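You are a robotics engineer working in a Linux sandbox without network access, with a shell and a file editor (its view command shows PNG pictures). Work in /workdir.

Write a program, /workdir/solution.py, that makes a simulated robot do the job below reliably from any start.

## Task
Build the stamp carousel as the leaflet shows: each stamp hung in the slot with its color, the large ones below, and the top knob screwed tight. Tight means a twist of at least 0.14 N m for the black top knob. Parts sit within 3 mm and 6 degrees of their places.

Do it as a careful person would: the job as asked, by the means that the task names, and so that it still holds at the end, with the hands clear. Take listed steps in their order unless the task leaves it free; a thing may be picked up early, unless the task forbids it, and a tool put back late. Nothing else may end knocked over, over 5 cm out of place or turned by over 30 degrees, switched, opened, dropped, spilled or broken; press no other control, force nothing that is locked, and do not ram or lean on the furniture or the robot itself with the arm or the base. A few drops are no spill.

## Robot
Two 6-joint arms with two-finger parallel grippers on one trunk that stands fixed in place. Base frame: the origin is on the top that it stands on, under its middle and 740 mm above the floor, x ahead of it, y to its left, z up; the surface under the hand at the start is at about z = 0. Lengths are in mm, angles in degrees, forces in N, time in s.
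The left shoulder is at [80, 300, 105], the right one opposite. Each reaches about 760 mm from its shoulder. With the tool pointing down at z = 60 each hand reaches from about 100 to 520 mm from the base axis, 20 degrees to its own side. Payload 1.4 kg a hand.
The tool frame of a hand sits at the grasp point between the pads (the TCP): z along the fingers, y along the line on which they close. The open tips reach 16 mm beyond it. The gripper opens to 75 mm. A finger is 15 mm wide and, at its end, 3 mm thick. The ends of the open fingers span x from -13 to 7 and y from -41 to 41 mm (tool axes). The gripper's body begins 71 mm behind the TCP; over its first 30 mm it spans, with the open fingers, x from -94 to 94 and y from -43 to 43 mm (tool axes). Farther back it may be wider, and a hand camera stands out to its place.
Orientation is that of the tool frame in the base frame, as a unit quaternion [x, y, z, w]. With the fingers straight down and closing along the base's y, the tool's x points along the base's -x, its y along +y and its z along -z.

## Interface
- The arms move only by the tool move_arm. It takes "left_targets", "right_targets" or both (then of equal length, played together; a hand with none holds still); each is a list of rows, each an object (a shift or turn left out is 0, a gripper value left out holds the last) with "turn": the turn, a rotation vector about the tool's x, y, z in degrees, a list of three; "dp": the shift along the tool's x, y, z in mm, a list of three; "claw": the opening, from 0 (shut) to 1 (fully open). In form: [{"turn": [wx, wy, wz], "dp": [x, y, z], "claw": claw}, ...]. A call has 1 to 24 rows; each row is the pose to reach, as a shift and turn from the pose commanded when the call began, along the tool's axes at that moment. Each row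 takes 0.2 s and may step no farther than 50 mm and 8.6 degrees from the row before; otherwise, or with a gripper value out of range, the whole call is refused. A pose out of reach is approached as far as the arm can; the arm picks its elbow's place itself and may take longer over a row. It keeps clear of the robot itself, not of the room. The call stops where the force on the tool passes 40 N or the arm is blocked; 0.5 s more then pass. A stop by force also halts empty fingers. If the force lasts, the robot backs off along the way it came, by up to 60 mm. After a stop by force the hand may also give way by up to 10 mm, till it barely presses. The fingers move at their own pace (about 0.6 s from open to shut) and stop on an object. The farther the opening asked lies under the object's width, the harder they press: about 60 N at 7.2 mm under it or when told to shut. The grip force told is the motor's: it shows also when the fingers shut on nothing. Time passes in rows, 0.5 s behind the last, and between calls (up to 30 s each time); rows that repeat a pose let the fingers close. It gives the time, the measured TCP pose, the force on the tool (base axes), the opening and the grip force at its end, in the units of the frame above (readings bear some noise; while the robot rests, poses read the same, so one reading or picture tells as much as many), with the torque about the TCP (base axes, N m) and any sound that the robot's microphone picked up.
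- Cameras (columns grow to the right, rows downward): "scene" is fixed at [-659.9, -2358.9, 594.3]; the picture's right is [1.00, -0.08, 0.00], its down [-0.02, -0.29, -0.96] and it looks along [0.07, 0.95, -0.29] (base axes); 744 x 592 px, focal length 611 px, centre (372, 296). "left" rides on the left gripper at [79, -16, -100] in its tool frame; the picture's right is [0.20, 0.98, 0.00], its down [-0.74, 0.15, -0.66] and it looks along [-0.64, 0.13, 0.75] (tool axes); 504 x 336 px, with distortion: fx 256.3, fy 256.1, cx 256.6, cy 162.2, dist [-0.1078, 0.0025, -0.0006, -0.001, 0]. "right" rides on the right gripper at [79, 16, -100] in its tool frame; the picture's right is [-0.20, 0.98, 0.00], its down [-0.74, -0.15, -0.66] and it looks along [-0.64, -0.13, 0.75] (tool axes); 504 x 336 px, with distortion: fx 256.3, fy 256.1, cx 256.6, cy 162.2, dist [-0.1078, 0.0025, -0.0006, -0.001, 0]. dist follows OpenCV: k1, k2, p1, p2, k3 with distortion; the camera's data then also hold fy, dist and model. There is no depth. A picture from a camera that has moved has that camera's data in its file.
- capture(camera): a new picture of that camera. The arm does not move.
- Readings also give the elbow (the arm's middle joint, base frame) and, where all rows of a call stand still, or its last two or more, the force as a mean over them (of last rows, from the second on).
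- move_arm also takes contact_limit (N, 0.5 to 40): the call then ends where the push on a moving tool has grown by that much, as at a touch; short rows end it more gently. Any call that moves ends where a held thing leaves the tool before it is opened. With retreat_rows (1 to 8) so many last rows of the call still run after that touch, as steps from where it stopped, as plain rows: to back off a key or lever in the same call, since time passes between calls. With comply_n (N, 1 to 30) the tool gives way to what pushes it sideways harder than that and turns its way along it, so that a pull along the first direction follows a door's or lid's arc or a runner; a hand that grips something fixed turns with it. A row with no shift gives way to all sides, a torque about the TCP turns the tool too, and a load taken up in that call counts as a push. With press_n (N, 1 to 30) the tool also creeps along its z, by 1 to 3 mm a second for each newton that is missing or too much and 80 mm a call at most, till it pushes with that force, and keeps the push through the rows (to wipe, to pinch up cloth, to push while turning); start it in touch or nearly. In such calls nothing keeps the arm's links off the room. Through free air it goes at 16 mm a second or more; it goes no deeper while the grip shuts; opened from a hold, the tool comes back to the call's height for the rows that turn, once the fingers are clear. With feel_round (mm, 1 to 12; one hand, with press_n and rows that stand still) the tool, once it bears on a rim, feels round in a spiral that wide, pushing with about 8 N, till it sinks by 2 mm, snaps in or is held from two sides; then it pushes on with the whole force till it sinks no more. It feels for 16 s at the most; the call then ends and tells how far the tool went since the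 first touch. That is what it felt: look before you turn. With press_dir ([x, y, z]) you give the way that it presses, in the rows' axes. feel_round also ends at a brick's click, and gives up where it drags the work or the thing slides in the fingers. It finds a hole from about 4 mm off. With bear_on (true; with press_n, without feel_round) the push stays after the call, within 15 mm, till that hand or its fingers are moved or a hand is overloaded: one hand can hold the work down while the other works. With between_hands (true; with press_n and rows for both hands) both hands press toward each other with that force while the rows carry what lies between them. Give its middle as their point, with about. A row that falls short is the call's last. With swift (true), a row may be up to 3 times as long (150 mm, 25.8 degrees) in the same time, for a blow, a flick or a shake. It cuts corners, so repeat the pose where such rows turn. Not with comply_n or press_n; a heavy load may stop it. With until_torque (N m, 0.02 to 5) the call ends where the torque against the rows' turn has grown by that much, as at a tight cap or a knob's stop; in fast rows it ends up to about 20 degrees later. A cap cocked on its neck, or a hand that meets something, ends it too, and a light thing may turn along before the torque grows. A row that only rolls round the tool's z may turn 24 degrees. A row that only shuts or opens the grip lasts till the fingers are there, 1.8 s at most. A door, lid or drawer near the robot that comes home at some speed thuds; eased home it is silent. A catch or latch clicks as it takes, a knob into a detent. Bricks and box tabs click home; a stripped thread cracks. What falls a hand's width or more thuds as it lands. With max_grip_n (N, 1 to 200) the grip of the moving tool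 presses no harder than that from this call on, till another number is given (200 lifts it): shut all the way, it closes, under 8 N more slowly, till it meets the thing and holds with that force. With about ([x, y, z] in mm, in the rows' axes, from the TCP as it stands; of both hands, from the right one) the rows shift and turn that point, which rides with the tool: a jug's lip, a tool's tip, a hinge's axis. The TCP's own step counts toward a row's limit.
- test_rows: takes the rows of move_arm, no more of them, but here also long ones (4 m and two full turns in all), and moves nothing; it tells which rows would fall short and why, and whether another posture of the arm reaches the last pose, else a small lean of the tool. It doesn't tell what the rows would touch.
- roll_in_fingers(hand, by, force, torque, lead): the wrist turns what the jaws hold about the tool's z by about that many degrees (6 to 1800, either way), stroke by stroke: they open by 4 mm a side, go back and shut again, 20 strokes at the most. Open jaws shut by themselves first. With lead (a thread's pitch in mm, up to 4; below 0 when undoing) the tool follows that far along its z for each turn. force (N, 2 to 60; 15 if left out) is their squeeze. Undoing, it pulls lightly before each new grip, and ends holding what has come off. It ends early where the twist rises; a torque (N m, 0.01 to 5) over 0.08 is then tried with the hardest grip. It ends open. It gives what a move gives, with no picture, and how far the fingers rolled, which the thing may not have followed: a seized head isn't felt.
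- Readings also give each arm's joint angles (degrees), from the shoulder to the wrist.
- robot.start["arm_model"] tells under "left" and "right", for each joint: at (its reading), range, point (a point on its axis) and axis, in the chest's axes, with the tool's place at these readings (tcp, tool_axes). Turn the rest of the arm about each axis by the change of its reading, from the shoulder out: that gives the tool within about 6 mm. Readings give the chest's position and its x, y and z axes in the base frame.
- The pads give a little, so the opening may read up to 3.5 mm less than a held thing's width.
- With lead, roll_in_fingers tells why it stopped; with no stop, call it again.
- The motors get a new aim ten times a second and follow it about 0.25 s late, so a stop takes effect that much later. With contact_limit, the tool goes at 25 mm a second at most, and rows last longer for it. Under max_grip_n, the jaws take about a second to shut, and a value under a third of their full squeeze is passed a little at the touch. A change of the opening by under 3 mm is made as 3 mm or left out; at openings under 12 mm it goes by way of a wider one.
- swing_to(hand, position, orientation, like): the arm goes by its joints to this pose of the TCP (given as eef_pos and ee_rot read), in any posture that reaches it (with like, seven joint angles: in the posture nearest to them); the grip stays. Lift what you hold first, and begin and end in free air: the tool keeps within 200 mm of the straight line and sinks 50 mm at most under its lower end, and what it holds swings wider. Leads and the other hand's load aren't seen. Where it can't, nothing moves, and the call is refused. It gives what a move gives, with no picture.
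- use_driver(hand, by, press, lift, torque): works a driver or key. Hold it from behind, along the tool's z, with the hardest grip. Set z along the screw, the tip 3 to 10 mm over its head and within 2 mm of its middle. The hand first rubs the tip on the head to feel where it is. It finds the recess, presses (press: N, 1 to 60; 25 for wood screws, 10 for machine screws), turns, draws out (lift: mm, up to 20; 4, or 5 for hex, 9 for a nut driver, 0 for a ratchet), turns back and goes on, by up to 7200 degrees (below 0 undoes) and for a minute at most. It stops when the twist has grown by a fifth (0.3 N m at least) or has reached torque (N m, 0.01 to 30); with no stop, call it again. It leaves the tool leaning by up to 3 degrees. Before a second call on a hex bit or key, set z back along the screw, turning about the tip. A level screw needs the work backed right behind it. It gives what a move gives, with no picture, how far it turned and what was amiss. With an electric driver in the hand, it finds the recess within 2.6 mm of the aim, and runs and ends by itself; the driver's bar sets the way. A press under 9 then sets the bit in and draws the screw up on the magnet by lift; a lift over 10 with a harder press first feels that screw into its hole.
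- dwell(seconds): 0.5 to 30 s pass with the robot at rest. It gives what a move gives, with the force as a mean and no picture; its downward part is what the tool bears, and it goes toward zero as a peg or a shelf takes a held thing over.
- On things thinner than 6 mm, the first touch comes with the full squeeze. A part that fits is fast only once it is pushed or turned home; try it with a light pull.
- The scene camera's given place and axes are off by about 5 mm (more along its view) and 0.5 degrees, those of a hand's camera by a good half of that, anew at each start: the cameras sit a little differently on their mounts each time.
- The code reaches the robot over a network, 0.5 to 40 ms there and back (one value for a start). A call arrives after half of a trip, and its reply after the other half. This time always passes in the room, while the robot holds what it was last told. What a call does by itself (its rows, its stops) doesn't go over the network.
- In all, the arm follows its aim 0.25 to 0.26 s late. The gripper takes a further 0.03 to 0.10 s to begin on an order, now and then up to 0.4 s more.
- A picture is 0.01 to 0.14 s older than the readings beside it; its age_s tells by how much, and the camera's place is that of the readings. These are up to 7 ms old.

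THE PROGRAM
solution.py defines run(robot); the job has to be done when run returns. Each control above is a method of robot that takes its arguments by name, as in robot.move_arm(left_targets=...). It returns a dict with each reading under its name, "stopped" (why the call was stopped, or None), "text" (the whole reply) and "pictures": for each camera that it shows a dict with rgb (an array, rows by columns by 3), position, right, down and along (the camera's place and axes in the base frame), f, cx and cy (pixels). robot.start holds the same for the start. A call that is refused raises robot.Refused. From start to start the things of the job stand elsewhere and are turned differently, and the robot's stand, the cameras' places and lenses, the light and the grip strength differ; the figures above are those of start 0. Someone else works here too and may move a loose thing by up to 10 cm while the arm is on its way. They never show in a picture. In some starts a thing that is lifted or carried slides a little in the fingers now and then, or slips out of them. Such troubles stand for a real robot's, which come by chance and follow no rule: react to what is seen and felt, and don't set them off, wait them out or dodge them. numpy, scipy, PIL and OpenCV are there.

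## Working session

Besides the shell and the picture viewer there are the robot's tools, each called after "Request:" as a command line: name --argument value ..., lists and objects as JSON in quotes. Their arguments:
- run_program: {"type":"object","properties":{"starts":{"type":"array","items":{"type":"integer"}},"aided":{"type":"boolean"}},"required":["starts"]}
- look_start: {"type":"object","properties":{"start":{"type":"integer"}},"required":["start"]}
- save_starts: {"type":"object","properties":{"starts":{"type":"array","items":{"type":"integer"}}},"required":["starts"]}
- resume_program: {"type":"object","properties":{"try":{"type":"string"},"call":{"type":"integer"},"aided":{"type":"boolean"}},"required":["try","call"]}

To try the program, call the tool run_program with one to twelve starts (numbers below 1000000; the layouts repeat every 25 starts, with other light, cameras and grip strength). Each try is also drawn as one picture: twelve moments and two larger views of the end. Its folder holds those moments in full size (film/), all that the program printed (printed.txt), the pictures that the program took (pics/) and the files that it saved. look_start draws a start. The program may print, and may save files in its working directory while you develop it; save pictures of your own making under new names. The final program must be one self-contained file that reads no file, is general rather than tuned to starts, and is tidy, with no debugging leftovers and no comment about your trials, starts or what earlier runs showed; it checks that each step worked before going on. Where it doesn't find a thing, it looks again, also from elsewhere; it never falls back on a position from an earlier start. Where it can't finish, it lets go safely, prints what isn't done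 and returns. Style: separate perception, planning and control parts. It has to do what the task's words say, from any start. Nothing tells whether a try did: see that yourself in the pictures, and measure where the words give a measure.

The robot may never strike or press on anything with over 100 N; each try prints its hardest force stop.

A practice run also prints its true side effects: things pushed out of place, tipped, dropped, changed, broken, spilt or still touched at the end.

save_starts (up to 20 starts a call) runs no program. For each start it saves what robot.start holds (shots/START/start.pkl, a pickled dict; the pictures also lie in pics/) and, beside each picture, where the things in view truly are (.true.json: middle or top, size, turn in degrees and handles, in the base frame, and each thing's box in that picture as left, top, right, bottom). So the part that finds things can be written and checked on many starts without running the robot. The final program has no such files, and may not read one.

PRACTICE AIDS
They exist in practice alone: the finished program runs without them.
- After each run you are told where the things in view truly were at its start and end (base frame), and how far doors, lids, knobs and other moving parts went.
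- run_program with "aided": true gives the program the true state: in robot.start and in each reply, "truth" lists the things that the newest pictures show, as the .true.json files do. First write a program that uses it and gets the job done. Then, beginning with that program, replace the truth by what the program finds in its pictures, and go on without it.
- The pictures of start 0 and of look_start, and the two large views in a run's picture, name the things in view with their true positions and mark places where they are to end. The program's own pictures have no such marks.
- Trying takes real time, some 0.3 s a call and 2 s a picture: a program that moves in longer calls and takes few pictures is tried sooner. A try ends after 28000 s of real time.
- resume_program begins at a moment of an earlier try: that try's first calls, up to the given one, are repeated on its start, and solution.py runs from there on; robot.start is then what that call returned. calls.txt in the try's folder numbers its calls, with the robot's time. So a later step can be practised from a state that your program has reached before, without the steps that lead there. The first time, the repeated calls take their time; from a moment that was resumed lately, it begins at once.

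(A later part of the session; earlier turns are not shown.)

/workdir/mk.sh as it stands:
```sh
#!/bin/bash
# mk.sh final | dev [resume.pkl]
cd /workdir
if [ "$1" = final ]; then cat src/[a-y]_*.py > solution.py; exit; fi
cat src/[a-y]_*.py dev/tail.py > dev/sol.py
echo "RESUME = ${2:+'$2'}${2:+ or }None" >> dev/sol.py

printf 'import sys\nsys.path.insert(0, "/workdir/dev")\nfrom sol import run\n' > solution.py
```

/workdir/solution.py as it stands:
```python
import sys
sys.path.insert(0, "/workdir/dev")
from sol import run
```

```bash
cd /workdir; cat src/k_control* src/l_skills*
```

```text
# ======================================================================================
# Control: moving a soft arm precisely
# ======================================================================================

class Stopped(Trouble):
    """The robot ended a move before its last row."""


class Friction:
    """How far each joint trails its command, learned from the moves made."""

    USUAL = np.array([[0.42, 0.0, 0.0], [0.38, 0.15, -0.1], [0.45, 0.13, -0.25],
                      [0.95, 0.38, -0.05], [0.9, 0.8, 0.0], [0.7, 0.0, 0.0]])
    FIRMNESS = np.diag([2.0, 40.0, 3.0])
    SOFTNESS = np.array([0.72, 0.72, 0.72, 5.7, 5.7, 5.7])

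    def __init__(self):
        self.normal = np.tile(self.FIRMNESS, (6, 1, 1))
        self.moment = self.USUAL @ self.FIRMNESS
        self.terms = self.USUAL.copy()
        self.payload = 0.0

    def band(self, joints):
        """The middle and half the width of the range of commands at which a joint stays put."""
        sag = self.SOFTNESS * gravity_load(joints, 0, self.payload)
        return self.terms[:, 2] - sag, self.terms[:, 0] + self.terms[:, 1] * abs(gravity_load(joints))

    def learn(self, joints, short, sense):
        """Takes in by how much the joints that moved in this sense fell short."""
        causes = np.stack([sense, sense * abs(gravity_load(joints)), np.ones(6)], 1)
        causes *= ((sense != 0) & (abs(short) < 0.7))[:, None]
        self.normal += causes[:, :, None] * causes[:, None]
        self.moment += causes * (np.sum(causes * self.terms, 1) + short)[:, None]
        self.terms = np.linalg.solve(self.normal, self.moment[..., None])[..., 0]


def paced(path, speed, ease):
    """Rows along a path of joints, about speed mm each; with ease they die down at the end."""
    steps = np.maximum(np.linalg.norm(np.diff(links(path)[1][:, :3, 3], axis=0), axis=1),
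                       5 * abs(np.diff(path, axis=0)).max(1))
    length = np.r_[0, np.cumsum(steps + 1e-6)]
    places, step = [0.0], 0.0
    while places[-1] < length[-1]:
        left = length[-1] - places[-1]
        step = min(speed, step + 14, 0.42 * left + 0.25 if ease else 0.6 * left + 5)
        places.append(places[-1] + step)
    return np.stack([np.interp(places[1:], length, joint) for joint in path.T], 1)


class Arm:
    """One arm: its readings, its model and the moves that it can make."""

    ROWS, ROW_SHIFT, ROW_TURN = 24, 48.0, 8.3

    def __init__(self, robot, hand, model):
        self.robot, self.hand, self.model = robot, hand, model
        self.friction = Friction()
        self.claw, self.sense = 1.0, np.zeros(6)
        self._read(robot.start)
        self.command = self.joints.copy()

    def _read(self, reply):
        """Takes the joints from all that tells about them: their own readings and the tool's pose."""
        angles, side = reply[f"{self.hand}_joint angles"], -SIDES[self.hand]
        joints = np.array([side * angles[0], angles[1], angles[3], angles[4], side * (angles[5] - 90),
                           side * angles[6]])
        told = frame(Rotation.from_quat(reply[f"{self.hand}_ee_rot"]).as_matrix(), reply[f"{self.hand}_eef_pos"])
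        misses = to_twist(inverse(arm_base(self.hand) @ links(joints + 0.01 * np.eye(7, 6, -1))[1]) @ told)
        slope = (misses[0] - misses[1:]).T / 0.01
        self.joints = joints + np.linalg.solve(slope.T @ slope + 2.5 * np.eye(6), slope.T @ misses[0])
        self.opening = reply[f"{self.hand}_width"]
        self.torque = reply[f"{self.hand}_wrist_torque"][2]

    @property
    def pose(self):
        return self.model.tool(self.joints, self.sense)

    @property
    def strain(self):
        """Each joint's push as a share of its friction: beyond 1, something holds it back."""
        middle, half = self.friction.band(self.joints)
        return (self.command - self.joints - middle) / half

    def synchronize(self):
        """Makes the robot's commanded pose a known one, where the arm is."""
        self.command = np.clip(self.joints + self.friction.band(self.joints)[0], JOINT_LOW + 1, JOINT_HIGH - 1)
        pose = arm_base(self.hand) @ links(self.command)[1]
        try:
            self._read(self.robot.swing_to(hand=self.hand, position=pose[:3, 3].tolist(),
                                           orientation=Rotation.from_matrix(pose[:3, :3]).as_quat().tolist()))
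        except self.robot.Refused:
            self.command = self.joints.copy()

    def _rows(self, commands):
        steps = to_twist(inverse(links(self.command)[1]) @ links(commands)[1])
        return {f"{self.hand}_targets": [{"dp": step[:3].tolist(), "turn": step[3:].tolist(), "claw": self.claw}
                                         for step in steps]}

    def send(self, commands, **options):
        """Plays these joint commands, a row for each, and more where a step is too long for one."""
        rows = [self.command]
        for command in np.clip(commands, JOINT_LOW + 0.3, JOINT_HIGH - 0.3):
            shift, turn = gap(*links([rows[-1], command])[1])
            count = int(1.05 * max(shift / self.ROW_SHIFT, turn / self.ROW_TURN)) + 1
            rows.extend(np.linspace(rows[-1], command, count + 1)[1:])
        for end in range(len(rows), 1, -self.ROWS)[::-1]:
            batch = rows[max(end - self.ROWS, 1):end]
            try:
                reply = self.robot.move_arm(**self._rows(batch), **options)
            except self.robot.Refused as refusal:
                raise Stopped(refusal) from None
            self._read(reply)
            self.command = batch[-1]
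            hindrance = reply["stopped"] or next((reply[key] for key in reply if "out of reach" in key), None)
            if hindrance:
                self.synchronize()
                raise Stopped(hindrance)

    def _leading(self, rows):
        """Commands that are ahead of these joints by their friction, and the way each pushes at the end."""
        pushes = [np.clip(self.strain, -1, 1)]
        for move in np.diff(rows, axis=0, prepend=[self.joints]):
            pushes.append(np.clip(pushes[-1] + move / 0.2, -1, 1))
            self.sense = np.clip(self.sense + move / 0.2, -1, 1)
        middle, half = self.friction.band(rows)
        return rows + middle + half * pushes[1:], pushes[-1]

    def push_through(self, rows, **options):
        """Plays these joints, a row for each, and keeps pushing at the end."""
        self.send(self._leading(rows)[0], **options)

    def relax(self):
        self.send([self.joints + self.friction.band(self.joints)[0]])

    def follow(self, path, speed=38.0, end="rest"):
        """Leads the joints along the path.

        It ends at "rest", eased in with the joints relaxed, the same after a "touch" that may
        have held it back, still pushing ("push"), or just "roughly".
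        """
        eased = end in ("rest", "touch")
        rows = paced(np.vstack([self.joints, path]), speed, eased)
        slid = abs(rows[-1] - np.vstack([self.joints, rows])[-9:][0]) > 0.7
        commands, push = self._leading(rows)
        if eased:
            commands = np.vstack([commands, commands[-1] - np.outer([0, 0.5, 1], self.friction.band(rows[-1])[1] * push)])
        self.send(commands)
        if end == "rest":
            self.friction.learn(self.joints, rows[-1] - self.joints, np.rint(push) * slid)

    def joints_along(self, poses):
        """The readings at which the tool is at these poses, when it comes there along them."""
        moves = np.diff(self.model.joints(poses), axis=0, prepend=[self.model.joints(self.pose)])
        path = self.model.joints(poses, np.clip(self.sense + np.cumsum(moves, 0) / 0.2, -1, 1))
        if joint_room(path).min() < 0:
            raise Trouble("out of reach")
        return path

    def slide(self, *poses, speed=10.0, end="rest"):
        """Moves the tool through the poses on straight lines."""
        lines = [between(a, b, np.linspace(0, 1, int(sum(gap(a, b)) / 8) + 2)[1:])
                 for a, b in zip((self.pose,) + poses, poses)]
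        self.follow(self.joints_along(np.concatenate(lines)), speed, end)

    def grip(self, opening, force=200):
        self.claw = float(np.clip(opening / FULL_OPENING, 0, 1))
        self.send([self.command], max_grip_n=force)


# ======================================================================================
# Control: what the hands can do. Each skill checks its result and raises Trouble otherwise.
# ======================================================================================

class Hands:
    """Moving, looking, taking and leaving."""

    def __init__(self, robot):
        self.robot, self.scene = robot, Scene()
        self.arms = {hand: Arm(robot, hand, model) for hand, model in self.scene.map.models.items()}
        self.planner, self.active = Planner(self.scene, self.arms), None

    def look(self, arm, reply=None):
        picture = (reply or self.robot.capture(camera=arm.hand))["pictures"][arm.hand]
        return View(picture, arm.model, arm.joints, arm.sense, arm.opening)

    def drive(self, arm, joints, end):
        if arm is not self.active:
            self.active = arm
            arm.synchronize()
        route = self.planner.route(arm, joints) if joint_room(joints) > 0.5 else None
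        if route is None:
            raise Trouble("no clear way")
        arm.follow(route, end=end)

    def park(self, arm):
        if abs(arm.joints - parked(arm.hand)).max() > 6:
            self.drive(arm, parked(arm.hand), "roughly")

    def travel(self, arm, tool, end="rest"):
        """Brings the tool to a pose through free air, with the other arm out of the way."""
        self.park(next(other for other in self.arms.values() if other is not arm))
        self.planner.last = (arm.hand, tool)
        self.drive(arm, arm.model.joints(tool), end)

    def look_closely(self, point, facing=None):
        hand, tool = self.planner.close_look(point, facing)
        arm = self.arms[hand]
        arm.grip(SHUT)
        self.travel(arm, tool, "roughly")
        self.planner.shun()
        return self.look(arm)

    def has_hold(self, arm, part):
        return abs(arm.opening - GRIPS[part.kind].width) < 3.5

    def close_on(self, arm, part, pose):
        """Grips the part that is at this pose."""
        grip = GRIPS[part.kind]
        arm.grip(0, grip.force)
        if not self.has_hold(arm, part):
            arm.grip(grip.narrow_opening)
            raise Trouble(f"the fingers missed the {part}")
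        offset = inverse(arm.pose) @ pose
        part.place = Attached(arm, shifted(offset, apply(offset, [grip.height * UP])[0] * [0, -1, 0]))
        part.fitted, arm.friction.payload = False, grip.weight

    def look_at_held(self, arm, part, shape=None):
        """A picture in which the part's seat in the fingers has been measured anew."""
        view = self.look(arm)
        if not self.has_hold(arm, part):
            raise Trouble(f"the {part} left the fingers")
        self.scene.measure_held(view, part, shape)
        return view

    def release(self, arm, opening):
        self.scene.settle(self.scene.held_by(arm))
        arm.friction.payload = 0.0
        arm.grip(opening)

    def notice_loss(self, arm):
        """Tells whether the arm has just lost what it held."""
        part = self.scene.held_by(arm)
        if part and not self.has_hold(arm, part):
            self.release(arm, GRIPS[part.kind].narrow_opening)
            return True
        return False

    @contextmanager
    def way_out(self, arm, *poses):
        """Leaves a narrow place through these poses if something goes wrong in it."""
        try:
            yield
        except Trouble:
            if self.notice_loss(arm):
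                poses = [shifted(arm.pose, max(poses[-1][2, 3] - arm.pose[2, 3], 15) * UP)]
            arm.slide(*poses, end="roughly")
            raise

    def look_down_way(self, arm, tool, way):
        """Looks at the table under the tool's pose from as high on the way up as shows it."""
        slant, rise = WAYS[way][:2]
        poses = lifted(tool, slant, np.linspace(rise, min(rise, 27), 4))
        sights = apply(inverse(poses @ arm.model.mount), [tool[:3, 3] * [1, 1, 0]])[:, 0]
        arm.slide(poses[np.argmax(np.r_[-sights[:-1, 1] < 0.56 * sights[:-1, 2], True])], speed=20)
        return self.look(arm)

    def confirm(self, view, part):
        """The pose of a resting part in this picture; if it is not there, it is sought in it."""
        self.scene.review(view, skip=part)
        pose = self.scene.measure(view, part)
        if pose is None:
            part.lost = not self.scene.refind([view], part, 125, 0.66)
            raise Trouble(f"the {part} is not where it was")
        return pose

    def take(self, step):
        arm, part = self.arms[step.hand], step.part
        slant, rise = WAYS[step.way][:2]
        arm.grip(GRIPS[part.kind].opening)
        self.travel(arm, lifted(step.pose @ step.grasp, slant, rise), "roughly")
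        pose = self.confirm(self.look_down_way(arm, step.pose @ step.grasp, step.way), part)
        if gap(pose, step.pose)[1] > 25:
            raise Trouble(f"the {part} faces another way")
        tool = pose @ step.grasp
        with self.way_out(arm, lifted(tool, slant, rise)):
            arm.slide(lifted(tool, slant, min(rise, 20)), tool)
            if gap(arm.pose, tool)[0] > 2:
                arm.slide(tool)
            if gap(arm.pose, tool)[0] > 4.5:
                raise Trouble(f"the fingers did not get round the {part}")
            self.close_on(arm, part, pose)
            arm.slide(lifted(tool, slant, rise), speed=16, end="roughly")
        self.look_at_held(arm, part)

    def leave(self, step):
        arm, part = self.arms[step.hand], step.part
        slant, rise = WAYS[step.way][:2]
        self.travel(arm, lifted(step.pose @ step.grasp, slant, rise), "roughly")
        self.scene.review(self.look_at_held(arm, part))
        if self.scene.is_taken(step.pose[:3, 3], room=part.shape.radius + 4):
            raise Trouble("the place is not free")
        tool = min((step.pose @ turn @ inverse(part.place.offset) for turn in standing(0, 0, 0, [0, 180])),
                   key=lambda tool: gap(tool, arm.pose)[1])
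        with self.way_out(arm, lifted(tool, slant, rise)):
            arm.slide(lifted(tool, slant, rise), lifted(tool, slant, 8), speed=16, end="roughly")
            arm.slide(shifted(tool, -2 * UP), speed=4, end="touch")
            if part.pose[2, 3] > step.pose[2, 3] + 3:
                raise Trouble(f"the {part} did not come down to the table")
            self.release(arm, GRIPS[part.kind].opening)
            self.confirm(self.look_down_way(arm, tool, step.way), part)
        arm.slide(lifted(tool, slant, rise), speed=20, end="roughly")


class Fitter(Hands):
    """Putting parts on the post, hanging stamps and screwing the knob."""

    def __init__(self, robot):
        super().__init__(robot)
        self.post_shifts = {hand: np.zeros(2) for hand in SIDES}

    def feel_for_post(self, arm, part, tool_at):
        """Taps the part on the post's tip, each time where the post is likeliest, until it slips on."""
        spots = self.scene.pose[:2, 3] + self.post_shifts[arm.hand] + table_grid((-9, 9.1), (-9, 9.1), 0.5)[..., :2]
        odds = (1 + np.sum((spots - spots.mean((0, 1))) ** 2, -1) / 5) ** -1.5
        for attempt in range(40):
            spot = spots[least(-cv2.GaussianBlur(odds, (0, 0), 2))]
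            arm.slide(tool_at(spot, POST_TOP + 8), tool_at(spot, POST_TOP + 3), speed=5)
            tried = part.pose[:2, 3]
            arm.slide(tool_at(spot, POST_TOP - 9), speed=2.5, end="push")
            if part.pose[2, 3] < POST_TOP - 1.2 and self.is_caught(arm, part):
                self.post_shifts[arm.hand] = part.pose[:2, 3] - self.scene.pose[:2, 3]
                return part.pose[:2, 3]
            odds *= 1 - 0.85 * np.exp(-(np.linalg.norm(spots - tried, axis=-1) / 1.6) ** 4)
            arm.slide(tool_at(spot, POST_TOP + 8), speed=5, end="touch")
            self.look_at_held(arm, part)
        raise Trouble(f"the {part} did not go on the post")

    def is_caught(self, arm, part):
        """Whether the post keeps the part from being moved sideways."""
        middle, reached = arm.pose, []
        for shift in (6, -6):
            arm.slide(middle @ standing(0, shift), speed=4, end="push")
            reached.append(part.pose[:3, 3])
        arm.slide(shifted(middle, np.mean(reached, 0) - (middle @ part.place.offset)[:3, 3]), speed=4, end="touch")
        return np.linalg.norm(reached[0] - reached[1]) < 6

    def thread(self, step):
        arm, part, yaw, lowest = self.arms[step.hand], step.part, yaw_of(step.pose), step.pose[2, 3]

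        def tool_at(spot, height):
            return standing(*spot, height, yaw) @ inverse(part.place.offset)

        self.travel(arm, tool_at(self.scene.pose[:2, 3], POST_HOVER))
        self.look_at_held(arm, part)
        above = arm.pose
        with self.way_out(arm, above):
            post = self.feel_for_post(arm, part, tool_at)
            if part.kind == "knob":
                self.screw(arm, part, post, part.pose[2, 3], -55, 5)
                above = shifted(arm.pose, 25 * UP)
            else:
                for height in np.linspace(POST_TOP - 16, lowest - 1, int((POST_TOP - lowest) / 45) + 2):
                    arm.slide(tool_at(post, height), speed=7, end="touch")
                    post = (post + part.pose[:2, 3]) / 2
                    if part.pose[2, 3] > height + 12:
                        break
                self.look_at_held(arm, part)
                if part.pose[2, 3] > min(lowest + 15, POST_TOP - 8):
                    raise Trouble(f"the {part} sticks on the post")
            self.release(arm, GRIPS[part.kind].opening)
            if part.kind not in WHEELS:
                part.fitted = self.scene.measure_threaded(self.look(arm), part)
        arm.slide(above, speed=20, end="roughly")

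    def inspect(self, part):
        """Looks whether a part that was let go on the post sits at its place."""
        for attempt in range(3):
            view = self.look_closely(part.centre)
            part.fitted = (self.scene.measure_wheel if part.kind in WHEELS else self.scene.measure_threaded)(view, part)
            if part.fitted:
                return
        part.lost = True
        raise Trouble(f"the {part} is not on the post")

    def slot_tool(self, stamp, out, up):
        """The tool's pose at which the held stamp is that far out of its slot and above its seat."""
        return self.scene.seat_of(stamp, out, up) @ inverse(stamp.place.offset)

    def look_at_slot(self, arm, stamp, out):
        """The twist from its seat to the held stamp, as a new picture shows them."""
        wheel = self.scene.wheel_for(stamp)
        view = self.look_at_held(arm, stamp, hung_shape(wheel.kind, out, neck_play(wheel.kind)))
        if not self.scene.measure_wheel(view, wheel) and out:
            raise Trouble("the wheel is not to be seen")
        return self.scene.miss_of(stamp)

    def hang(self, step):
        arm, stamp = self.arms[step.hand], step.part
        play = neck_play(self.scene.wheel_for(stamp).kind)
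        self.travel(arm, self.slot_tool(stamp, *SLOT_HOVER), "roughly")
        with self.way_out(arm, arm.pose):
            arm.slide(self.slot_tool(stamp, SLOT_MOUTH, play), speed=16)
            for attempt in range(3):
                miss = self.look_at_slot(arm, stamp, SLOT_MOUTH)
                if abs(miss[0]) > 25 or abs(miss[5]) > 30:
                    raise Trouble(f"the slot of the {stamp} is elsewhere")
                if abs(miss[0]) < 4:
                    break
                arm.slide(self.slot_tool(stamp, SLOT_MOUTH, play))
        with self.way_out(arm, self.slot_tool(stamp, SLOT_MOUTH, play), self.slot_tool(stamp, *SLOT_HOVER)):
            arm.slide(self.slot_tool(stamp, SLOT_MOUTH - 8, play), self.slot_tool(stamp, 0, play), speed=5, end="touch")
        self.seat(arm, stamp)

    def seat(self, arm, stamp):
        """Sets a stamp that is held in its slot down at the slot's end, and looks how it hangs."""
        wheel = self.scene.wheel_for(stamp)
        play = neck_play(wheel.kind)
        with self.way_out(arm, *(self.slot_tool(stamp, *where) for where in ((0, play), (SLOT_MOUTH, play), SLOT_HOVER))):
            miss = self.look_at_slot(arm, stamp, 0)
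            if abs(miss[0]) > 5 or abs(miss[1]) > 9:
                raise Trouble(f"the {stamp} is not in its slot")
            arm.slide(self.slot_tool(stamp, -2, 4), self.slot_tool(stamp, -2, -0.5), speed=3, end="touch")
        self.release(arm, GRIPS[stamp.kind].narrow_opening)
        arm.slide(shifted(arm.pose, 28 * UP), end="roughly")
        self.check_hung(self.look(arm), stamp)

    def check_hung(self, view, stamp):
        miss = self.scene.measure_wheel(view, self.scene.wheel_for(stamp)) and self.scene.measure_hung(view, stamp)
        stamp.fitted = bool(miss) and miss <= 1 + 0.2 * stamp.reseated
        return bool(miss)

    def turn(self, step):
        """Takes hold of a hanging stamp, leads the wheel round by it, and seats it again."""
        arm, stamp, wheel = self.arms[step.hand], step.part, self.scene.wheel_for(step.part)
        arm.grip(GRIPS[stamp.kind].narrow_opening)
        self.travel(arm, shifted(stamp.pose @ step.grasp, 28 * UP))
        if not self.check_hung(self.look(arm), stamp):
            stamp.lost = not any(self.check_hung(self.look_closely(stamp.centre), stamp) for attempt in range(2))
            raise Trouble(f"the {stamp} was not to be seen in its slot")
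        if stamp.fitted and not step.angle:
            return
        stamp.reseated += not step.angle
        tool = stamp.pose @ step.grasp
        with self.way_out(arm, shifted(tool, 28 * UP)):
            arm.slide(shifted(tool, 20 * UP), tool)
            self.close_on(arm, stamp, stamp.pose)
        turns = standing(0, 0, 0, np.linspace(0, step.angle, int(abs(step.angle) / 5) + 1))
        start, before = inverse(self.scene.pose) @ self.slot_tool(stamp, 0, 5), stamp.pose
        try:
            arm.slide(*self.scene.pose @ turns @ start, speed=10, end="touch")
        finally:
            turned_by = np.diff(heading(np.array([before, stamp.pose])[:, :3, 3] - self.scene.pose[:3, 3]))[0]
            wheel.place.offset = standing(0, 0, 0, turned_by) @ wheel.place.offset
        self.seat(arm, stamp)

    def screw(self, arm, knob, axis, height, angle, pace):
        """Turns the held knob about the post, pace degrees a row; tells the angle made and if it resisted."""
        start, before = inverse(knob.place.offset), yaw_of(knob.pose)
        angles = np.linspace(0, angle, int(abs(angle) / pace) + 2)[1:]
        poses = standing(*axis, height - 1 + PITCH * angles / 360, before + angles) @ start
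        try:
            arm.push_through(arm.joints_along(poses), until_torque=0.17)
            resisted = False
        except Stopped:
            resisted = True
        return wrap(yaw_of(knob.pose) - before), resisted

    def twist_harder(self, arm, knob, idle):
        """Leans on the knob in small steps; tells the torque beyond that of turning it freely."""
        start, torque = knob.pose, 0.0
        for angle in np.arange(1.5, 16, 1.5):
            arm.push_through(arm.joints_along((start @ standing(0, 0, 0, -angle) @ inverse(knob.place.offset))[None]))
            torque = max(torque, arm.torque - idle)
            if torque > 0.25:
                break
        return torque

    def tighten(self, knob):
        """Screws the knob down stroke by stroke until it resists with more than the torque asked for."""
        step, grip = self.planner.stroke(knob), GRIPS["knob"]
        if step.cost == np.inf:
            raise Trouble("no hand can turn the knob")
        arm, idle = self.arms[step.hand], []
        arm.grip(grip.narrow_opening)
        self.travel(arm, shifted(standing(*knob.pose[:3, 3]) @ step.grasp, 28 * UP), "roughly")
        arm.slide(standing(*knob.pose[:3, 3]) @ step.grasp)
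        while not knob.tight and len(idle) < 70:
            with self.way_out(arm, shifted(arm.pose, 28 * UP)):
                if not self.scene.measure_threaded(self.look(arm), knob):
                    knob.fitted = False
                    raise Trouble("the knob is not to be seen")
                pose = standing(*knob.pose[:3, 3])
                arm.slide(pose @ step.grasp)
                self.close_on(arm, knob, pose)
                try:
                    pace = 7 if pose[2, 3] > SEATS["knob"] + 3 else 3
                    angle, resisted = self.screw(arm, knob, pose[:2, 3], pose[2, 3], step.angle, pace)
                    if resisted and self.has_hold(arm, knob):
                        torque = self.twist_harder(arm, knob, np.median(idle or [0.14]))
                        knob.tight = torque > 0.19 and pose[2, 3] < SEATS["knob"] + 3
                    idle.append(arm.torque if not resisted else np.median(idle or [0.14]))
                    arm.relax()
                finally:
                    self.release(arm, grip.narrow_opening)
                    knob.fitted = True
            if not knob.tight:
                arm.slide(*pose @ standing(0, 0, 0, np.linspace(angle, 0, 12)) @ step.grasp, speed=38)
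        arm.slide(shifted(arm.pose, 28 * UP), end="roughly")
```

```bash
cd /workdir; cat src/m_job* dev/tail.py; cat dev/ed.py
```

```text
# ======================================================================================
# The job
# ======================================================================================

class Unfinished(Exception):
    """The job cannot go on."""


class Job(Fitter):
    LOOSE_KINDS = [kind for kind in SHAPES if kind not in WHEELS and kind != "foot"]

    def __init__(self, robot):
        super().__init__(robot)
        self.lenses = {hand: self.look(arm, robot.start) for hand, arm in self.arms.items()}

    @property
    def stretch(self):
        """The range of y in which the kit may lie."""
        return self.scene.pose[1, 3] + np.array([-450, 560]) if self.scene.one("foot") else (-700, 1100)

    def raise_hands(self):
        for arm in self.arms.values():
            arm.synchronize()
            place = arm.pose[:3, 3]
            arm.slide(tool_pose([*place[:2], 265], heading(place - arm.model.base[:3, 3]), 33), speed=25, end="roughly")

    def look_round(self, views):
        """Adds pictures of the whole table from above, and finds the wheels and the foot on the way."""
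        points = table_grid((20, 545), (-700, 1100), 26).reshape(-1, 3) + 20 * UP
        reach = {hand: np.linalg.norm(points - arm_base(hand)[:3, 3], axis=1) for hand in SIDES}
        needs = {hand: np.where(points[:, 1] * side > -60, 2.5, 1.0) * (reach[hand] > 70) * (reach[hand] < 740)
                 for hand, side in SIDES.items()}
        for hand in list(SIDES) * 3:
            arm, need, (low, high) = self.arms[hand], needs[hand], self.stretch
            need *= (points[:, 1] > low) & (points[:, 1] < high)
            wheels = [wheel.centre for wheel in self.scene.parts if wheel.kind in WHEELS and wheel.resting]
            if hand not in self.planner.hands:
                need += sum(4.0 * (np.linalg.norm(points - wheel, axis=1) < 90) for wheel in wheels)
            space, new = self.planner.space(hand, floor=POST_TOP + 7), []
            chosen, needs[hand] = choose_lookouts(space, self.lenses[hand], points, need, 6)
            for joints in chosen:
                with suppress(Trouble):
                    if arm.opening > 2 * SHUT:
                        arm.grip(SHUT)
                    self.travel(arm, arm.model.tool(joints), "roughly")
                    new.append(self.look(arm))
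            views += new
            self.scene.find_wheels(new)
            self.scene.discover(views, ["foot"], self.stretch, 0.66)

    def find_missing(self, views):
        """Finds the parts in these pictures, with a close look wherever one may be."""
        visited = []
        for attempt in range(9):
            leads = self.scene.discover(views, self.LOOSE_KINDS, self.stretch, 0.7)
            leads = [lead for lead in leads if all(np.linalg.norm(lead - old) > 45 for old in visited)]
            if not self.scene.missing() or not leads:
                break
            visited.append(leads[0])
            for side in range(2):
                with suppress(Trouble):
                    views.append(self.look_closely(leads[0] + 30 * UP))
                    self.scene.review(views[-1])
        self.scene.discover(views, self.LOOSE_KINDS, self.stretch, 0.58)

    def survey(self, views):
        for attempt in range(2):
            self.look_round(views)
            if self.scene.one("foot"):
                self.find_missing(views)
            if not self.scene.missing():
                break
        if not all(self.scene.one(kind) for kind in ("foot", *WHEELS)):
            raise Unfinished("the foot and both wheels were not all found")
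        self.scene.read_colors(views)

    def begin(self):
        views = list(self.lenses.values())
        self.scene.find_wheels(views)
        self.raise_hands()
        self.survey(views)

    def read_label(self, stamp):
        stamp.inspected += 1
        view = self.look_closely(stamp.pose[:3, 3] + 12 * UP, stamp.pose[:3, 1])
        self.confirm(view, stamp)

    def search(self, part):
        """Looks for a lost part around the place where it was last known."""
        centre, views = part.pose[:3, 3] * [1, 1, 0] + 20 * UP, []
        for shift in [np.zeros(3)] * 2 + list(circle(110, count=5)):
            with suppress(Trouble):
                views.append(self.look_closely(centre + shift))
                self.scene.review(views[-1])
                if self.scene.refind(views[-2:], part, 130 + np.linalg.norm(shift), 0.66):
                    return
        self.look_round(views)
        if not self.scene.refind(views, part, 500, 0.66):
            part.abandoned = True
            raise Trouble(f"the {part} was not found")

    def advance(self, parts, plan):
        """Does the next thing that one of these parts needs; plan chooses among those on the table."""
        for held in filter(None, map(self.scene.held_by, self.arms.values())):
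            step = plan([held]) if held in parts else Step(np.inf)
            return self.perform(step if step.cost < np.inf else self.planner.clear_away([held]))
        for part in parts:
            if part.lost:
                return self.search(part)
            if part.lying:
                parts, plan = [part], self.planner.clear_away
                break
            if not part.resting:
                return self.perform(self.planner.reseat(part)) if part.kind in STAMPS else self.inspect(part)
            if part.kind in STAMPS and part.label < 0.6 and part.inspected < 3:
                return self.read_label(part)
        step = plan(parts)
        if step.cost == np.inf:
            step = self.planner.make_way(parts[0])
            parts[0].abandoned = step.cost == np.inf
        return self.perform(step)

    def perform(self, step):
        if step.cost == np.inf:
            raise Trouble("no hand can do the next step")
        {"take": self.take, "table": self.leave, "post": self.thread, "slot": self.hang, "turn": self.turn}[step.action](step)

    def persist(self, pending, act, patience):
        """Acts on the parts that pending lists until there are none, and tries again after trouble."""
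        troubles = 0
        for attempt in range(5 * patience):
            parts = [part for part in pending() if not part.abandoned]
            if not parts or troubles > patience:
                return
            try:
                act(parts)
            except Trouble as trouble:
                print(f"Trying again: {trouble}.")
                troubles += 1
                self.planner.shun()
                for arm in self.arms.values():
                    self.notice_loss(arm)

    def make_room(self):
        """Moves what stands too near the post, before the large wheel comes over it."""
        def pending():
            return [part for part in self.scene.parts if not part.fitted and part.kind != "large wheel"
                    and (not part.resting or self.planner.in_the_way(part))]

        self.persist(pending, lambda parts: self.advance(parts[:1], self.planner.clear_away), 8)

    def fit(self, kind, plan):
        def pending():
            return [part for part in self.scene.all_of(kind) if not part.fitted]

        self.persist(pending, lambda parts: self.advance(parts, plan), 6 + 2 * COUNTS[kind])
        if kind in self.scene.missing():
            self.survey([])
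            self.persist(pending, lambda parts: self.advance(parts, plan), 8)
        if kind in SEATS and (pending() or kind in self.scene.missing()):
            raise Unfinished(f"the {kind} could not be fitted")

    def build(self):
        self.begin()
        for kind in SEATS:
            if kind == "large wheel":
                self.make_room()
            self.fit(kind, self.planner.thread)
            if kind in CARRIES:
                self.fit(CARRIES[kind], self.planner.hang)
        knob = self.scene.one("knob")
        self.persist(lambda: [knob] * (not knob.tight),
                     lambda parts: self.tighten(knob) if knob.fitted else self.advance(parts, self.planner.thread), 6)

    def finish(self):
        """Puts down what is still held, clears the hands, and tells what is not done."""
        for arm in self.arms.values():
            self.persist(lambda: [part for part in [self.scene.held_by(arm)] if part],
                         lambda parts: self.leave(self.planner.clear_away(parts)), 3)
        for arm in self.arms.values():
            with suppress(Trouble):
                self.park(arm)
        undone = [f"{part} not fitted" for part in self.scene.parts if not part.fitted]
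        undone += [f"{kind} not found" for kind in self.scene.missing()]
        undone += ["knob not tight"] * (not any(part.tight for part in self.scene.parts))
        print("Not done: " + ", ".join(undone) + "." if undone else "The carousel is built and its knob is tight.")


def run(robot):
    job = Job(robot)
    try:
        job.build()
    except (Unfinished, Trouble) as reason:
        print(f"Stopping: {reason}.")
    job.finish()


# ---- development tail ----
import pickle as _pk, time as _tm, os as _os, sys as _sys
np.set_printoptions(precision=1, suppress=True, linewidth=170)
class _Rec:
    def __init__(s, robot): s._r = robot; s.start = robot.start; s.Refused = robot.Refused; s.n = 0; s.pics = 0; s.clock = 0; s.truth = {}
    def __getattr__(s, n):
        if n.startswith('__'): raise AttributeError(n)
        def f(**k):
            r = getattr(s._r, n)(**k); s.n += 1; s.pics += n == 'capture'; s.clock = r.get('clock', s.clock)
            for t in r.get('truth') or []: s.truth[t['name']] = t
            if r.get('stopped'): _log('   STOP', r['stopped'][:150])
            snd = {x: r[x] for x in r if 'sound' in x or 'heard' in x}
            if snd: _log('   SOUND', snd)
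            return r
        return f
    def __getstate__(s): return {}
_R = None; _F = open('trace.txt', 'w')
def _log(*a): print(f'[{_R.n} p{_R.pics} {_R.clock:.0f}s]', *a, file=_F, flush=True)
def _wrap(cls, name, pre=None, post=None):
    f = getattr(cls, name)
    def g(s, *a, **k):
        if pre: pre(s, *a, **k)
        r = f(s, *a, **k)
        if post: post(r, s, *a, **k)
        return r
    setattr(cls, name, g)
def _tilt(g): return np.arctan2(-g[2, 0], -g[2, 2]) / RAD
def _state(job):
    lenses, job.lenses = job.lenses, {h: copy.copy(v) for h, v in job.lenses.items()}
    for v in job.lenses.values(): v.rgb = v.light = None
    _os.makedirs('st', exist_ok=True); _pk.dump(job, open(f'st/{_R.n}.pkl', 'wb')); job.lenses = lenses
_wrap(Job, 'advance', lambda s, *a: _state(s)); _wrap(Job, 'tighten', lambda s, *a: _state(s))
_wrap(Job, 'perform', lambda s, st: _log(st.action.upper(), st.hand, st.part, f'cost {st.cost:.1f}', '' if st.grasp is None else f'tilt {_tilt(st.grasp):.0f} way {st.way} ang {st.angle}', '' if st.pose is None else st.pose[:3, 3]))
_wrap(Job, 'look_round', None, lambda r, s, v: _log('round', len(v), s.planner.hands, [(str(p), p.pose[:2, 3]) for p in s.scene.parts]))
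_wrap(Job, 'look_closely', lambda s, p, f=None: _log('  close look', p))
_wrap(Job, 'survey', None, lambda r, s, v: _log('SURVEY', *[f'{p}{p.pose[:2, 3].round()}{yaw_of(p.pose):.0f}/{p.label:.1f}' for p in s.scene.parts], s.scene.missing()))
for _n in ('read_label', 'search', 'inspect'): _wrap(Job, _n, lambda s, p, _n=_n: _log(_n.upper(), p))
_wrap(Job, 'close_on', None, lambda r, s, a, p, pose: _log('  width', a.opening))
_wrap(Job, 'look_at_slot', None, lambda r, s, a, p, o: _log('  slot', r))
_wrap(Job, 'is_caught', lambda s, a, p: _log('  tapped in', p.pose[:3, 3] - s.scene.pose[:3, 3]), lambda r, s, a, p: _log('  caught', r, p.pose[:3, 3] - s.scene.pose[:3, 3]))
_wrap(Job, 'screw', None, lambda r, s, a, k, *x: _log('  screw', r, k.pose[:3, 3] - s.scene.pose[:3, 3], a.torque))
_wrap(Job, 'twist_harder', None, lambda r, s, a, k, idle: _log('  twist', r, idle))
_wrap(Job, 'release', lambda s, a, o: _log('  release at', s.scene.held_by(a).pose[:3, 3] - s.scene.pose[:3, 3]))
_wrap(Planner, 'shun', lambda s: _sys.exc_info()[1] and _log('  TROUBLE', _sys.exc_info()[1]))
_fits = []
_fs = fit_shape
def fit_shape(*a, **k):
    r = _fs(*a, **k); _fits.append(r); del _fits[:-20]; return r
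def _best(): return f'sup {max((f.support for f in _fits), default=0):.2f} n {_fits[-1].samples if _fits else 0} x{len(_fits)}'
def _held(s, v, p, *a): _fits.clear(); s._o = p.place.offset
_wrap(Scene, 'measure_held', _held, lambda r, s, v, p, *a: _log('  held', r, _best(), to_twist(inverse(s._o) @ p.place.offset), f'label {p.label:.1f}', _err(p)))
_wrap(Scene, 'measure', lambda *a: _fits.clear(), lambda r, s, v, p: _log('  seen', _best(), r is not None and to_twist(inverse(p.pose) @ r), f'label {p.label:.1f}'))
_wrap(Scene, 'measure_wheel', _held, lambda r, s, v, p: _log('  wheel', r, _best(), p.place.offset[:3, 3], f'yaw {yaw_of(p.pose):.1f} lean {lean_of(p.pose):.1f}'))
_wrap(Scene, 'measure_hung', lambda *a: _fits.clear(), lambda r, s, v, p: _log('  hung', r and round(r, 2), _best(), s.miss_of(p), _hungerr(s, p)))
_wrap(Scene, 'measure_threaded', lambda *a: _fits.clear(), lambda r, s, v, p: _log('  threaded', r, _best(), p.place.offset[:3, 3]))
_wrap(Scene, 'refind', lambda s, v, p, *a: setattr(s, '_p', p.pose), lambda r, s, v, p, *a: _log('  refind', p, a, r, (p.pose - s._p)[:2, 3], f'{wrap(yaw_of(p.pose) - yaw_of(s._p)):.0f} label {p.label:.1f} lean {lean_of(p.pose):.0f}', (_true(p) or {}).get('tilt')))
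_wrap(Scene, 'discover', None, lambda r, s, v, kinds, st, least: len(kinds) > 1 and _log('  discover', len(v), least, s.missing(), [x[:2].round() for x in r[:3]]))
def _true(p):
    n = {'large wheel': 'large stamp wheel', 'small wheel': 'small stamp wheel'}.get(p.kind, str(p))
    return _R.truth.get(n) or next((t for k, t in _R.truth.items() if all(w in k for w in str(p).split())), None)
def _slid(r, a, *poses, speed=10, end='rest'):
    if VERBOSE:
        job = _JOB[0]; p = job.scene.held_by(a)
        _log('     slide', end, 'miss', (a.pose - poses[-1])[:3, 3], 'part', p and (p.pose - job.scene.pose)[:3, 3], 'strain', a.strain)
_wrap(Arm, 'slide', None, _slid)
_JOB = []
_wrap(Job, "build", lambda s: _JOB.append(s))
def _halt(s, *a):
    if UNTIL and _R.n > UNTIL: raise SystemExit
_wrap(Job, 'advance', _halt)
VERBOSE = _os.path.exists('/workdir/dev/VERBOSE'); UNTIL = int(open('/workdir/dev/UNTIL').read()) if _os.path.exists('/workdir/dev/UNTIL') else 0
def _err(p):
    t = _true(p)
    return f"yawerr {wrap(yaw_of(p.pose) - t['yaw']):.0f} lean {lean_of(p.pose):.0f}/{t['tilt']}" if t and p.kind in STAMPS else ''
def _hungerr(s, p):
    t, w = _true(p), _true(s.wheel_for(p))
    if not (t and w): return ''
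    d = np.subtract(t['centre'], w['centre']); n = WHEELS[s.wheel_for(p).kind]
    return f"TRUE yaw {wrap(t['yaw'] - 90 - w['yaw'], 360 / n[1]):.0f} out {np.hypot(*d[:2]) - n[0] + SEAT_INSET:.1f}"
_REC = []
_DROPS = open('/workdir/dev/DROP').read().split(',') if _os.path.exists('/workdir/dev/DROP') else []
def _drop(r, s, st):
    k = next((d for d in _DROPS if d.strip() in str(st.part)), None)
    if k and lean_of(st.pose) < 45:
        _DROPS.remove(k); a = s.arms[st.hand]; rng = np.random.default_rng(_R.n)
        try: a.slide(a.pose @ frame(rot(0, rng.uniform(-20, 20)) @ rot(1, rng.choice([-15, 20]))))
        except Trouble: pass
        _log('DROP', st.part); s.release(a, 50); raise Trouble('dropped')
_wrap(Job, 'take', None, _drop)
def _verdict(job):
    T = dict(_R.truth); T.update({t['name']: t for t in _R.capture(camera='scene').get('truth') or []}); out = []
    if not T: return
    base = T['long wooden sleeve']['centre']
    for n, z in (('long wooden sleeve', 50.5), ('large stamp wheel', 98), ('short wooden sleeve', 135.5), ('small stamp wheel', 173), ('brass collar', 192), ('black top knob', 211.5)):
        d = np.subtract(T[n]['centre'], [*base[:2], z])
        if np.linalg.norm(d) > 2.5: out.append(f'!{n} {d}')
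    for p in job.scene.parts:
        if p.kind in STAMPS:
            t = T[str(p)]; w = job.scene.wheel_for(p); tw = T[w.kind.replace(' ', ' stamp ')]; n = WHEELS[w.kind]
            d = np.subtract(t['centre'], tw['centre']); a = heading(d) - tw['yaw']; a -= wrap(a, 360 / n[1])
            y = wrap(t['yaw'] - 90 - tw['yaw'] - a); o = np.hypot(*d[:2]) - n[0] + SEAT_INSET
            out.append(('!' + str(p) + ' ' if abs(y) > 6 or abs(o) > 3 else '') + f"{y:.0f}/{o:.1f}/{p.color[:2]}{a % 360 * n[1] / 360:.0f}")
    print('VERDICT', ' '.join(out))
_wrap(Job, 'finish', None, lambda r, s: _verdict(s))
def _look(r, s, arm, reply=None): r.index = _R.pics if reply is None else 0; r.opening = arm.opening; r.truth = dict(_R.truth)
_wrap(Hands, 'look', None, _look)
def _record(name):
    def pre(s, v, p, *a):
        kept, s.map.sightings = s.map.sightings, []
        shapes = [q.shape for q in s.parts]
        for q in s.parts: q.shape = None
        with open('rec.pkl', 'ab') as f: _pk.dump((name, v.index, v.model.hand, v.joints, v.sense, v.opening, s, s.parts.index(p), bool(a and a[0]), v.truth), f)
        s.map.sightings = kept
        for q, sh in zip(s.parts, shapes): q.shape = sh
    _wrap(Scene, name, pre)
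for _n in ('measure_held', 'measure_wheel', 'measure_hung', 'measure', 'measure_threaded'): _record(_n)
_run = run
def run(robot):
    global _R
    _R = _Rec(robot); t0 = _tm.time()
    try:
        if RESUME:
            job = _pk.load(open(RESUME, 'rb')); job.robot = _R; _R.n = int(_os.path.basename(RESUME)[:-4])
            for a in job.arms.values(): a.robot = _R
            job.__dict__.setdefault('active', None); job.planner.__dict__.setdefault('wanted', None); _JOB.append(job)
            Job.begin = lambda s: None
            if not job.scene.one('large wheel').resting: Job.make_room = lambda s: None
            try: job.build()
            except (Unfinished, Trouble) as reason: print(f"Stopping: {reason}.")
            job.finish()
        else: _run(_R)
    except SystemExit: pass
    except Exception:
        import traceback; open('crash.txt', 'w').write(traceback.format_exc()); print('CRASH', *traceback.format_exc().splitlines()[-4:])
    finally: print(f'calls {_R.n} pics {_R.pics} clock {_R.clock:.0f} real {_tm.time() - t0:.0f} cpu {_tm.process_time():.0f}')
import glob
def sub(old,new,count=1):
    hits=[f for f in sorted(glob.glob('/workdir/src/*.py'))+['/workdir/dev/tail.py'] if old in open(f).read()]
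    n=sum(open(f).read().count(old) for f in hits)
    if n==0 or (count and n!=count): print('!! FAILED',n,repr(old[:70])); return
    for f in hits:
        s=open(f).read(); open(f,'w').write(s.replace(old,new))
```

```bash
cd /workdir; rm -f dev/DROP; ./mk.sh dev; cd dev; python3 p2.py 11 7 22 2>&1 | tail -20; cd ..; ./mk.sh final; wc solution.py
```

```text
11 23s ['left', 'right'] taR1.1[long slee t60] poR0.2 CLEAR taR4.6[collar t25] CLEAR taR4.5 <63/38 0.0s>RELAY CLEAR taR4.5[small gre t12] CLEAR taR4.5RELAY taR3.0[large whe t46] poR3.0drop14 taL0.5[large gre t25] slL0.1 taL0.2[large pur t25] slL0.1 taL0.7[large tea t33] slL0.4 taR0.9[large red t25] slR0.1 taR1.4[large pin t25 w2] slR0.4 taL1.9[large yel t40] slL1.1 taR2.9[large blu t25 w2] slR0.6 <86/50 0.0s> tuR1.8TURN-105 taR0.2[large ora t25] slR0.1 taR0.4[short sle t33] <63/37 0.1s> poR0.0 taR0.0[small whe t33] poR0.0 taR0.4[small ora t25] slR0.2 taR0.8[small yel t25] <61/35 0.0s> slR0.6 taR1.4[small gre t25] slR1.4 tuR2.4TURN105 taR0.2[small blu t25] slR0.1 <46/30 0.0s> tuR3.1 <36/23 0.0s>TURN105 taR1.0[small bla t25] slR0.8 taR9.3[small red t-15 w4] taR5.1 <51/29 0.0s>RELAY taR0.0[small red t25] slR0.0 taR0.1[collar t33] poR0.1 taR0.2[knob t33] <46/27 0.0s> poR0.2 stroke right -1.7 -90 t40
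7 18s ['left', 'right'] taL1.5[long slee t60] poL0.1 CLEAR taL4.5[small whe t12] CLEAR taL4.5RELAY CLEAR taL4.5[large tea t25] <37/22 0.0s> CLEAR taL4.5RELAY taL4.0[large whe t46 w1] poL3.0drop14 taL0.3[large gre t25] slL0.3 taL2.1[large pin t12] slL0.5 <88/51 0.0s> taL2.2[large pur t33] <85/53 0.0s> slL1.1 tuL1.6 <54/31 0.0s>TURN-15 taL0.1[large yel t25] slL0.1 tuL2.0 <55/22 0.0s>TURN120 taL0.3[large tea t25] <55/36 0.0s> slL0.3 taL1.4[large blu t12] slL1.2 tuL1.8TURN45 taL0.3[large red t25] slL0.2 tuL3.6TURN90 taL2.0[large ora t12] <59/29 0.0s> slL1.0 <76/28 0.2s> taL0.0[short sle t33] poL0.0 taL0.0[small whe t33] poL0.0 <50/30 0.0s> taL0.7[small bla t25] slL0.2 taL1.7[small blu t25] slL0.9 taL2.0[small red t25] slL0.4 tuL2.2TURN75 taL0.4[small ora t25] slL0.2 taL3.0[small yel t33] slL1.8 tuL2.4TURN75 taL0.7[small gre t25] slL0.2 taL0.6[collar t25] poL0.1 taL0.4[knob t33] poL0.2 stroke left -1.7 -80 t40
22 13s ['left', 'right'] taL0.5[long slee t60] poL0.1 CLEAR taL4.5[small blu t33] CLEAR taL4.5 <79/41 0.1s>RELAY taL3.0[large whe t46] <81/50 0.0s> poL3.0 <50/33 0.0s>drop14 taL0.8[large pin t25] slL0.4 taL1.0[large blu t25] slL0.6 taL1.7[large gre t12] slL0.5 taL1.8[large ora t12] slL1.1 taL2.3[large yel t33] slL2.2 taL2.8[large red t12 w2] slL0.7 taL3.0[large tea t33 w2] slL0.7 tuL2.0 <58/22 0.0s>TURN-105 taL0.4[large pur t25] <47/24 0.0s> slL0.2 taL1.4[short sle t52] poL0.0 taL0.0[small whe t40] poL0.0 taL0.5[small yel t33] slL0.5 taL0.6[small red t33] slL0.6 taL1.1[small blu t25] slL0.6 <73/48 0.0s> taL1.2[small bla t25] slL0.4 tuL2.7 <38/13 0.0s>TURN-60 taL0.8[small ora t33] slL0.6 taL2.7[small gre t25] slL0.2 taL0.1[collar t33] poL0.1 taL1.4[knob t33] poL0.4 stroke left -1.3 -70 t40
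  2483  14609 124934 solution.py
```

Request:
run_program --starts '[200,207]'

```text
start 200: the program ran to its end; ended at 1541 s after 785 calls; force stops 0; side effects: none; picture: runs/030_start200/film.png
truly, at the start (base frame, mm): long wooden sleeve middle [277.0, -287.0, 33.0], turned -9.0 degrees; large stamp wheel middle [438.0, 73.0, 15.0], turned -72.0 degrees; large yellow stamp middle [213.0, 30.0, 32.0], turned 156.0 degrees; large purple stamp middle [283.0, 103.0, 32.0], turned -103.0 degrees; large green stamp middle [375.0, 272.0, 32.0], turned -136.0 degrees; large pink stamp middle [245.0, 157.0, 32.0], turned -7.0 degrees; large orange stamp middle [161.0, 132.0, 32.0], turned -164.0 degrees; short wooden sleeve middle [456.0, -121.0, 23.0], turned 109.0 degrees; small stamp wheel middle [419.0, -390.0, 15.0], turned 91.0 degrees; small black stamp middle [218.0, -483.0, 29.0], turned -131.0 degrees; small orange stamp middle [378.0, -497.0, 29.0], turned -32.0 degrees; small red stamp middle [228.0, -353.0, 29.0], turned -9.0 degrees; small blue stamp middle [469.0, -272.0, 29.0], turned 21.0 degrees; small yellow stamp middle [181.0, -372.0, 29.0], turned 177.0 degrees; brass collar middle [115.0, -22.0, 4.0], turned -42.0 degrees; black top knob middle [324.0, -280.0, 15.0], turned -4.0 degrees
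truly, at the end (base frame, mm): long wooden sleeve middle [333.0, -160.0, 51.0], turned 32.0 degrees; large stamp wheel middle [334.0, -160.0, 98.0], turned 166.0 degrees; large red stamp middle [267.0, -143.0, 75.0], turned -105.0 degrees; large blue stamp middle [274.0, -197.0, 75.0], turned -60.0 degrees; large yellow stamp middle [317.0, -227.0, 75.0], turned -13.0 degrees; large purple stamp middle [370.0, -218.0, 75.0], turned 32.0 degrees; large green stamp middle [401.0, -177.0, 75.0], turned 77.0 degrees; large pink stamp middle [393.0, -124.0, 75.0], turned 121.0 degrees; large teal stamp middle [349.0, -93.0, 75.0], turned 163.0 degrees; large orange stamp middle [297.0, -101.0, 75.0], turned -149.0 degrees; short wooden sleeve middle [333.0, -160.0, 136.0], turned 111.0 degrees; small stamp wheel middle [334.0, -160.0, 173.0], turned 83.0 degrees; small black stamp middle [340.0, -109.0, 153.0], turned 174.0 degrees; small orange stamp middle [293.0, -129.0, 153.0], turned -126.0 degrees; small green stamp middle [286.0, -179.0, 153.0], turned -68.0 degrees; small red stamp middle [328.0, -211.0, 153.0], turned -6.0 degrees
Trying again: the small wheel sticks on the post.
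The carousel is built and its knob is tight.

start 207: the program ran to its end; ended at 1226 s after 641 calls; force stops 0; side effects: none; picture: runs/030_start207/film.png
truly, at the start (base frame, mm): long wooden sleeve middle [513.0, 421.0, 33.0], turned 117.0 degrees; large stamp wheel middle [407.0, 865.0, 15.0], turned 88.0 degrees; large red stamp middle [365.0, 667.0, 32.0], turned -15.0 degrees; large blue stamp middle [156.0, 401.0, 32.0], turned 75.0 degrees; large yellow stamp middle [218.0, 611.0, 32.0], turned -89.0 degrees; large purple stamp middle [67.0, 616.0, 32.0], turned 124.0 degrees; large green stamp middle [72.0, 744.0, 32.0], turned -13.0 degrees; large pink stamp middle [285.0, 593.0, 32.0], turned -148.0 degrees; large teal stamp middle [365.0, 540.0, 32.0], turned -120.0 degrees; large orange stamp middle [215.0, 475.0, 32.0], turned 100.0 degrees; short wooden sleeve middle [431.0, 680.0, 23.0], turned -49.0 degrees; small stamp wheel middle [328.0, 275.0, 15.0], turned -89.0 degrees; small black stamp middle [153.0, 179.0, 29.0], turned -65.0 degrees; small orange stamp middle [359.0, 140.0, 29.0], turned -162.0 degrees; small green stamp middle [190.0, 319.0, 29.0], turned -11.0 degrees; small red stamp middle [510.0, 377.0, 29.0], turned 81.0 degrees
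truly, at the end (base frame, mm): large stamp wheel middle [335.0, 440.0, 98.0], turned -178.0 degrees; large red stamp middle [266.0, 437.0, 75.0], turned -90.0 degrees; large blue stamp middle [288.0, 390.0, 75.0], turned -45.0 degrees; large teal stamp middle [334.0, 509.0, 75.0], turned -179.0 degrees; large orange stamp middle [285.0, 487.0, 75.0], turned -135.0 degrees; small stamp wheel middle [336.0, 440.0, 173.0], turned 142.0 degrees; small black stamp middle [294.0, 473.0, 153.0], turned -127.0 degrees; small red stamp middle [376.0, 408.0, 153.0], turned 52.0 degrees; brass collar middle [77.0, 425.0, 4.0], turned 32.0 degrees; binder back board middle [325.0, -326.0, 41.0], turned -90.0 degrees; carousel foot middle [335.0, 440.0, 104.0], turned -90.0 degrees; red banded receipt bundle middle [290.0, -472.0, 5.0], turned 0.0 degrees; blue tab card middle [297.0, -168.0, 14.0], turned 0.0 degrees; steel clamp strip middle [465.0, -320.0, 16.0], turned -90.0 degrees; bar rest middle [465.0, -320.0, 7.0], turned -90.0 degrees; yellow tab card middle [297.0, -82.0, 14.0], turned 0.0 degrees
Trying again: the small black stamp faces another way.
Trying again: row 4 (row 4: the arm would meet the robot's body; short by 6.0 mm and 0.0 degrees).
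Trying again: row 3 (row 3: the arm would meet the robot's body; short by 4.0 mm and 0.0 degrees).
Trying again: row 6 (row 6: the arm would meet the robot's body; short by 7.0 mm and 0.0 degrees).
Trying again: row 3 (row 3: the arm would meet the robot's body; short by 8.0 mm and 0.0 degrees).
Trying again: row 4 (row 4: the arm would meet the robot's body; short by 4.0 mm and 0.0 degrees).
Trying again: row 4 (row 4: the arm would meet the robot's body; short by 11.0 mm and 0.0 degrees).
Trying again: row 6 (row 6: the arm would meet the robot's body; short by 10.0 mm and 0.0 degrees).
Trying again: row 3 (row 3: the arm would meet the robot's body; short by 9.0 mm and 0.0 degrees).
Trying again: row 2 (row 2: the arm would meet the robot's body; short by 8.0 mm and 0.0 degrees).
Stopping: the collar could not be fitted.
Not done: knob not fitted, collar not fitted, knob not tight.
```

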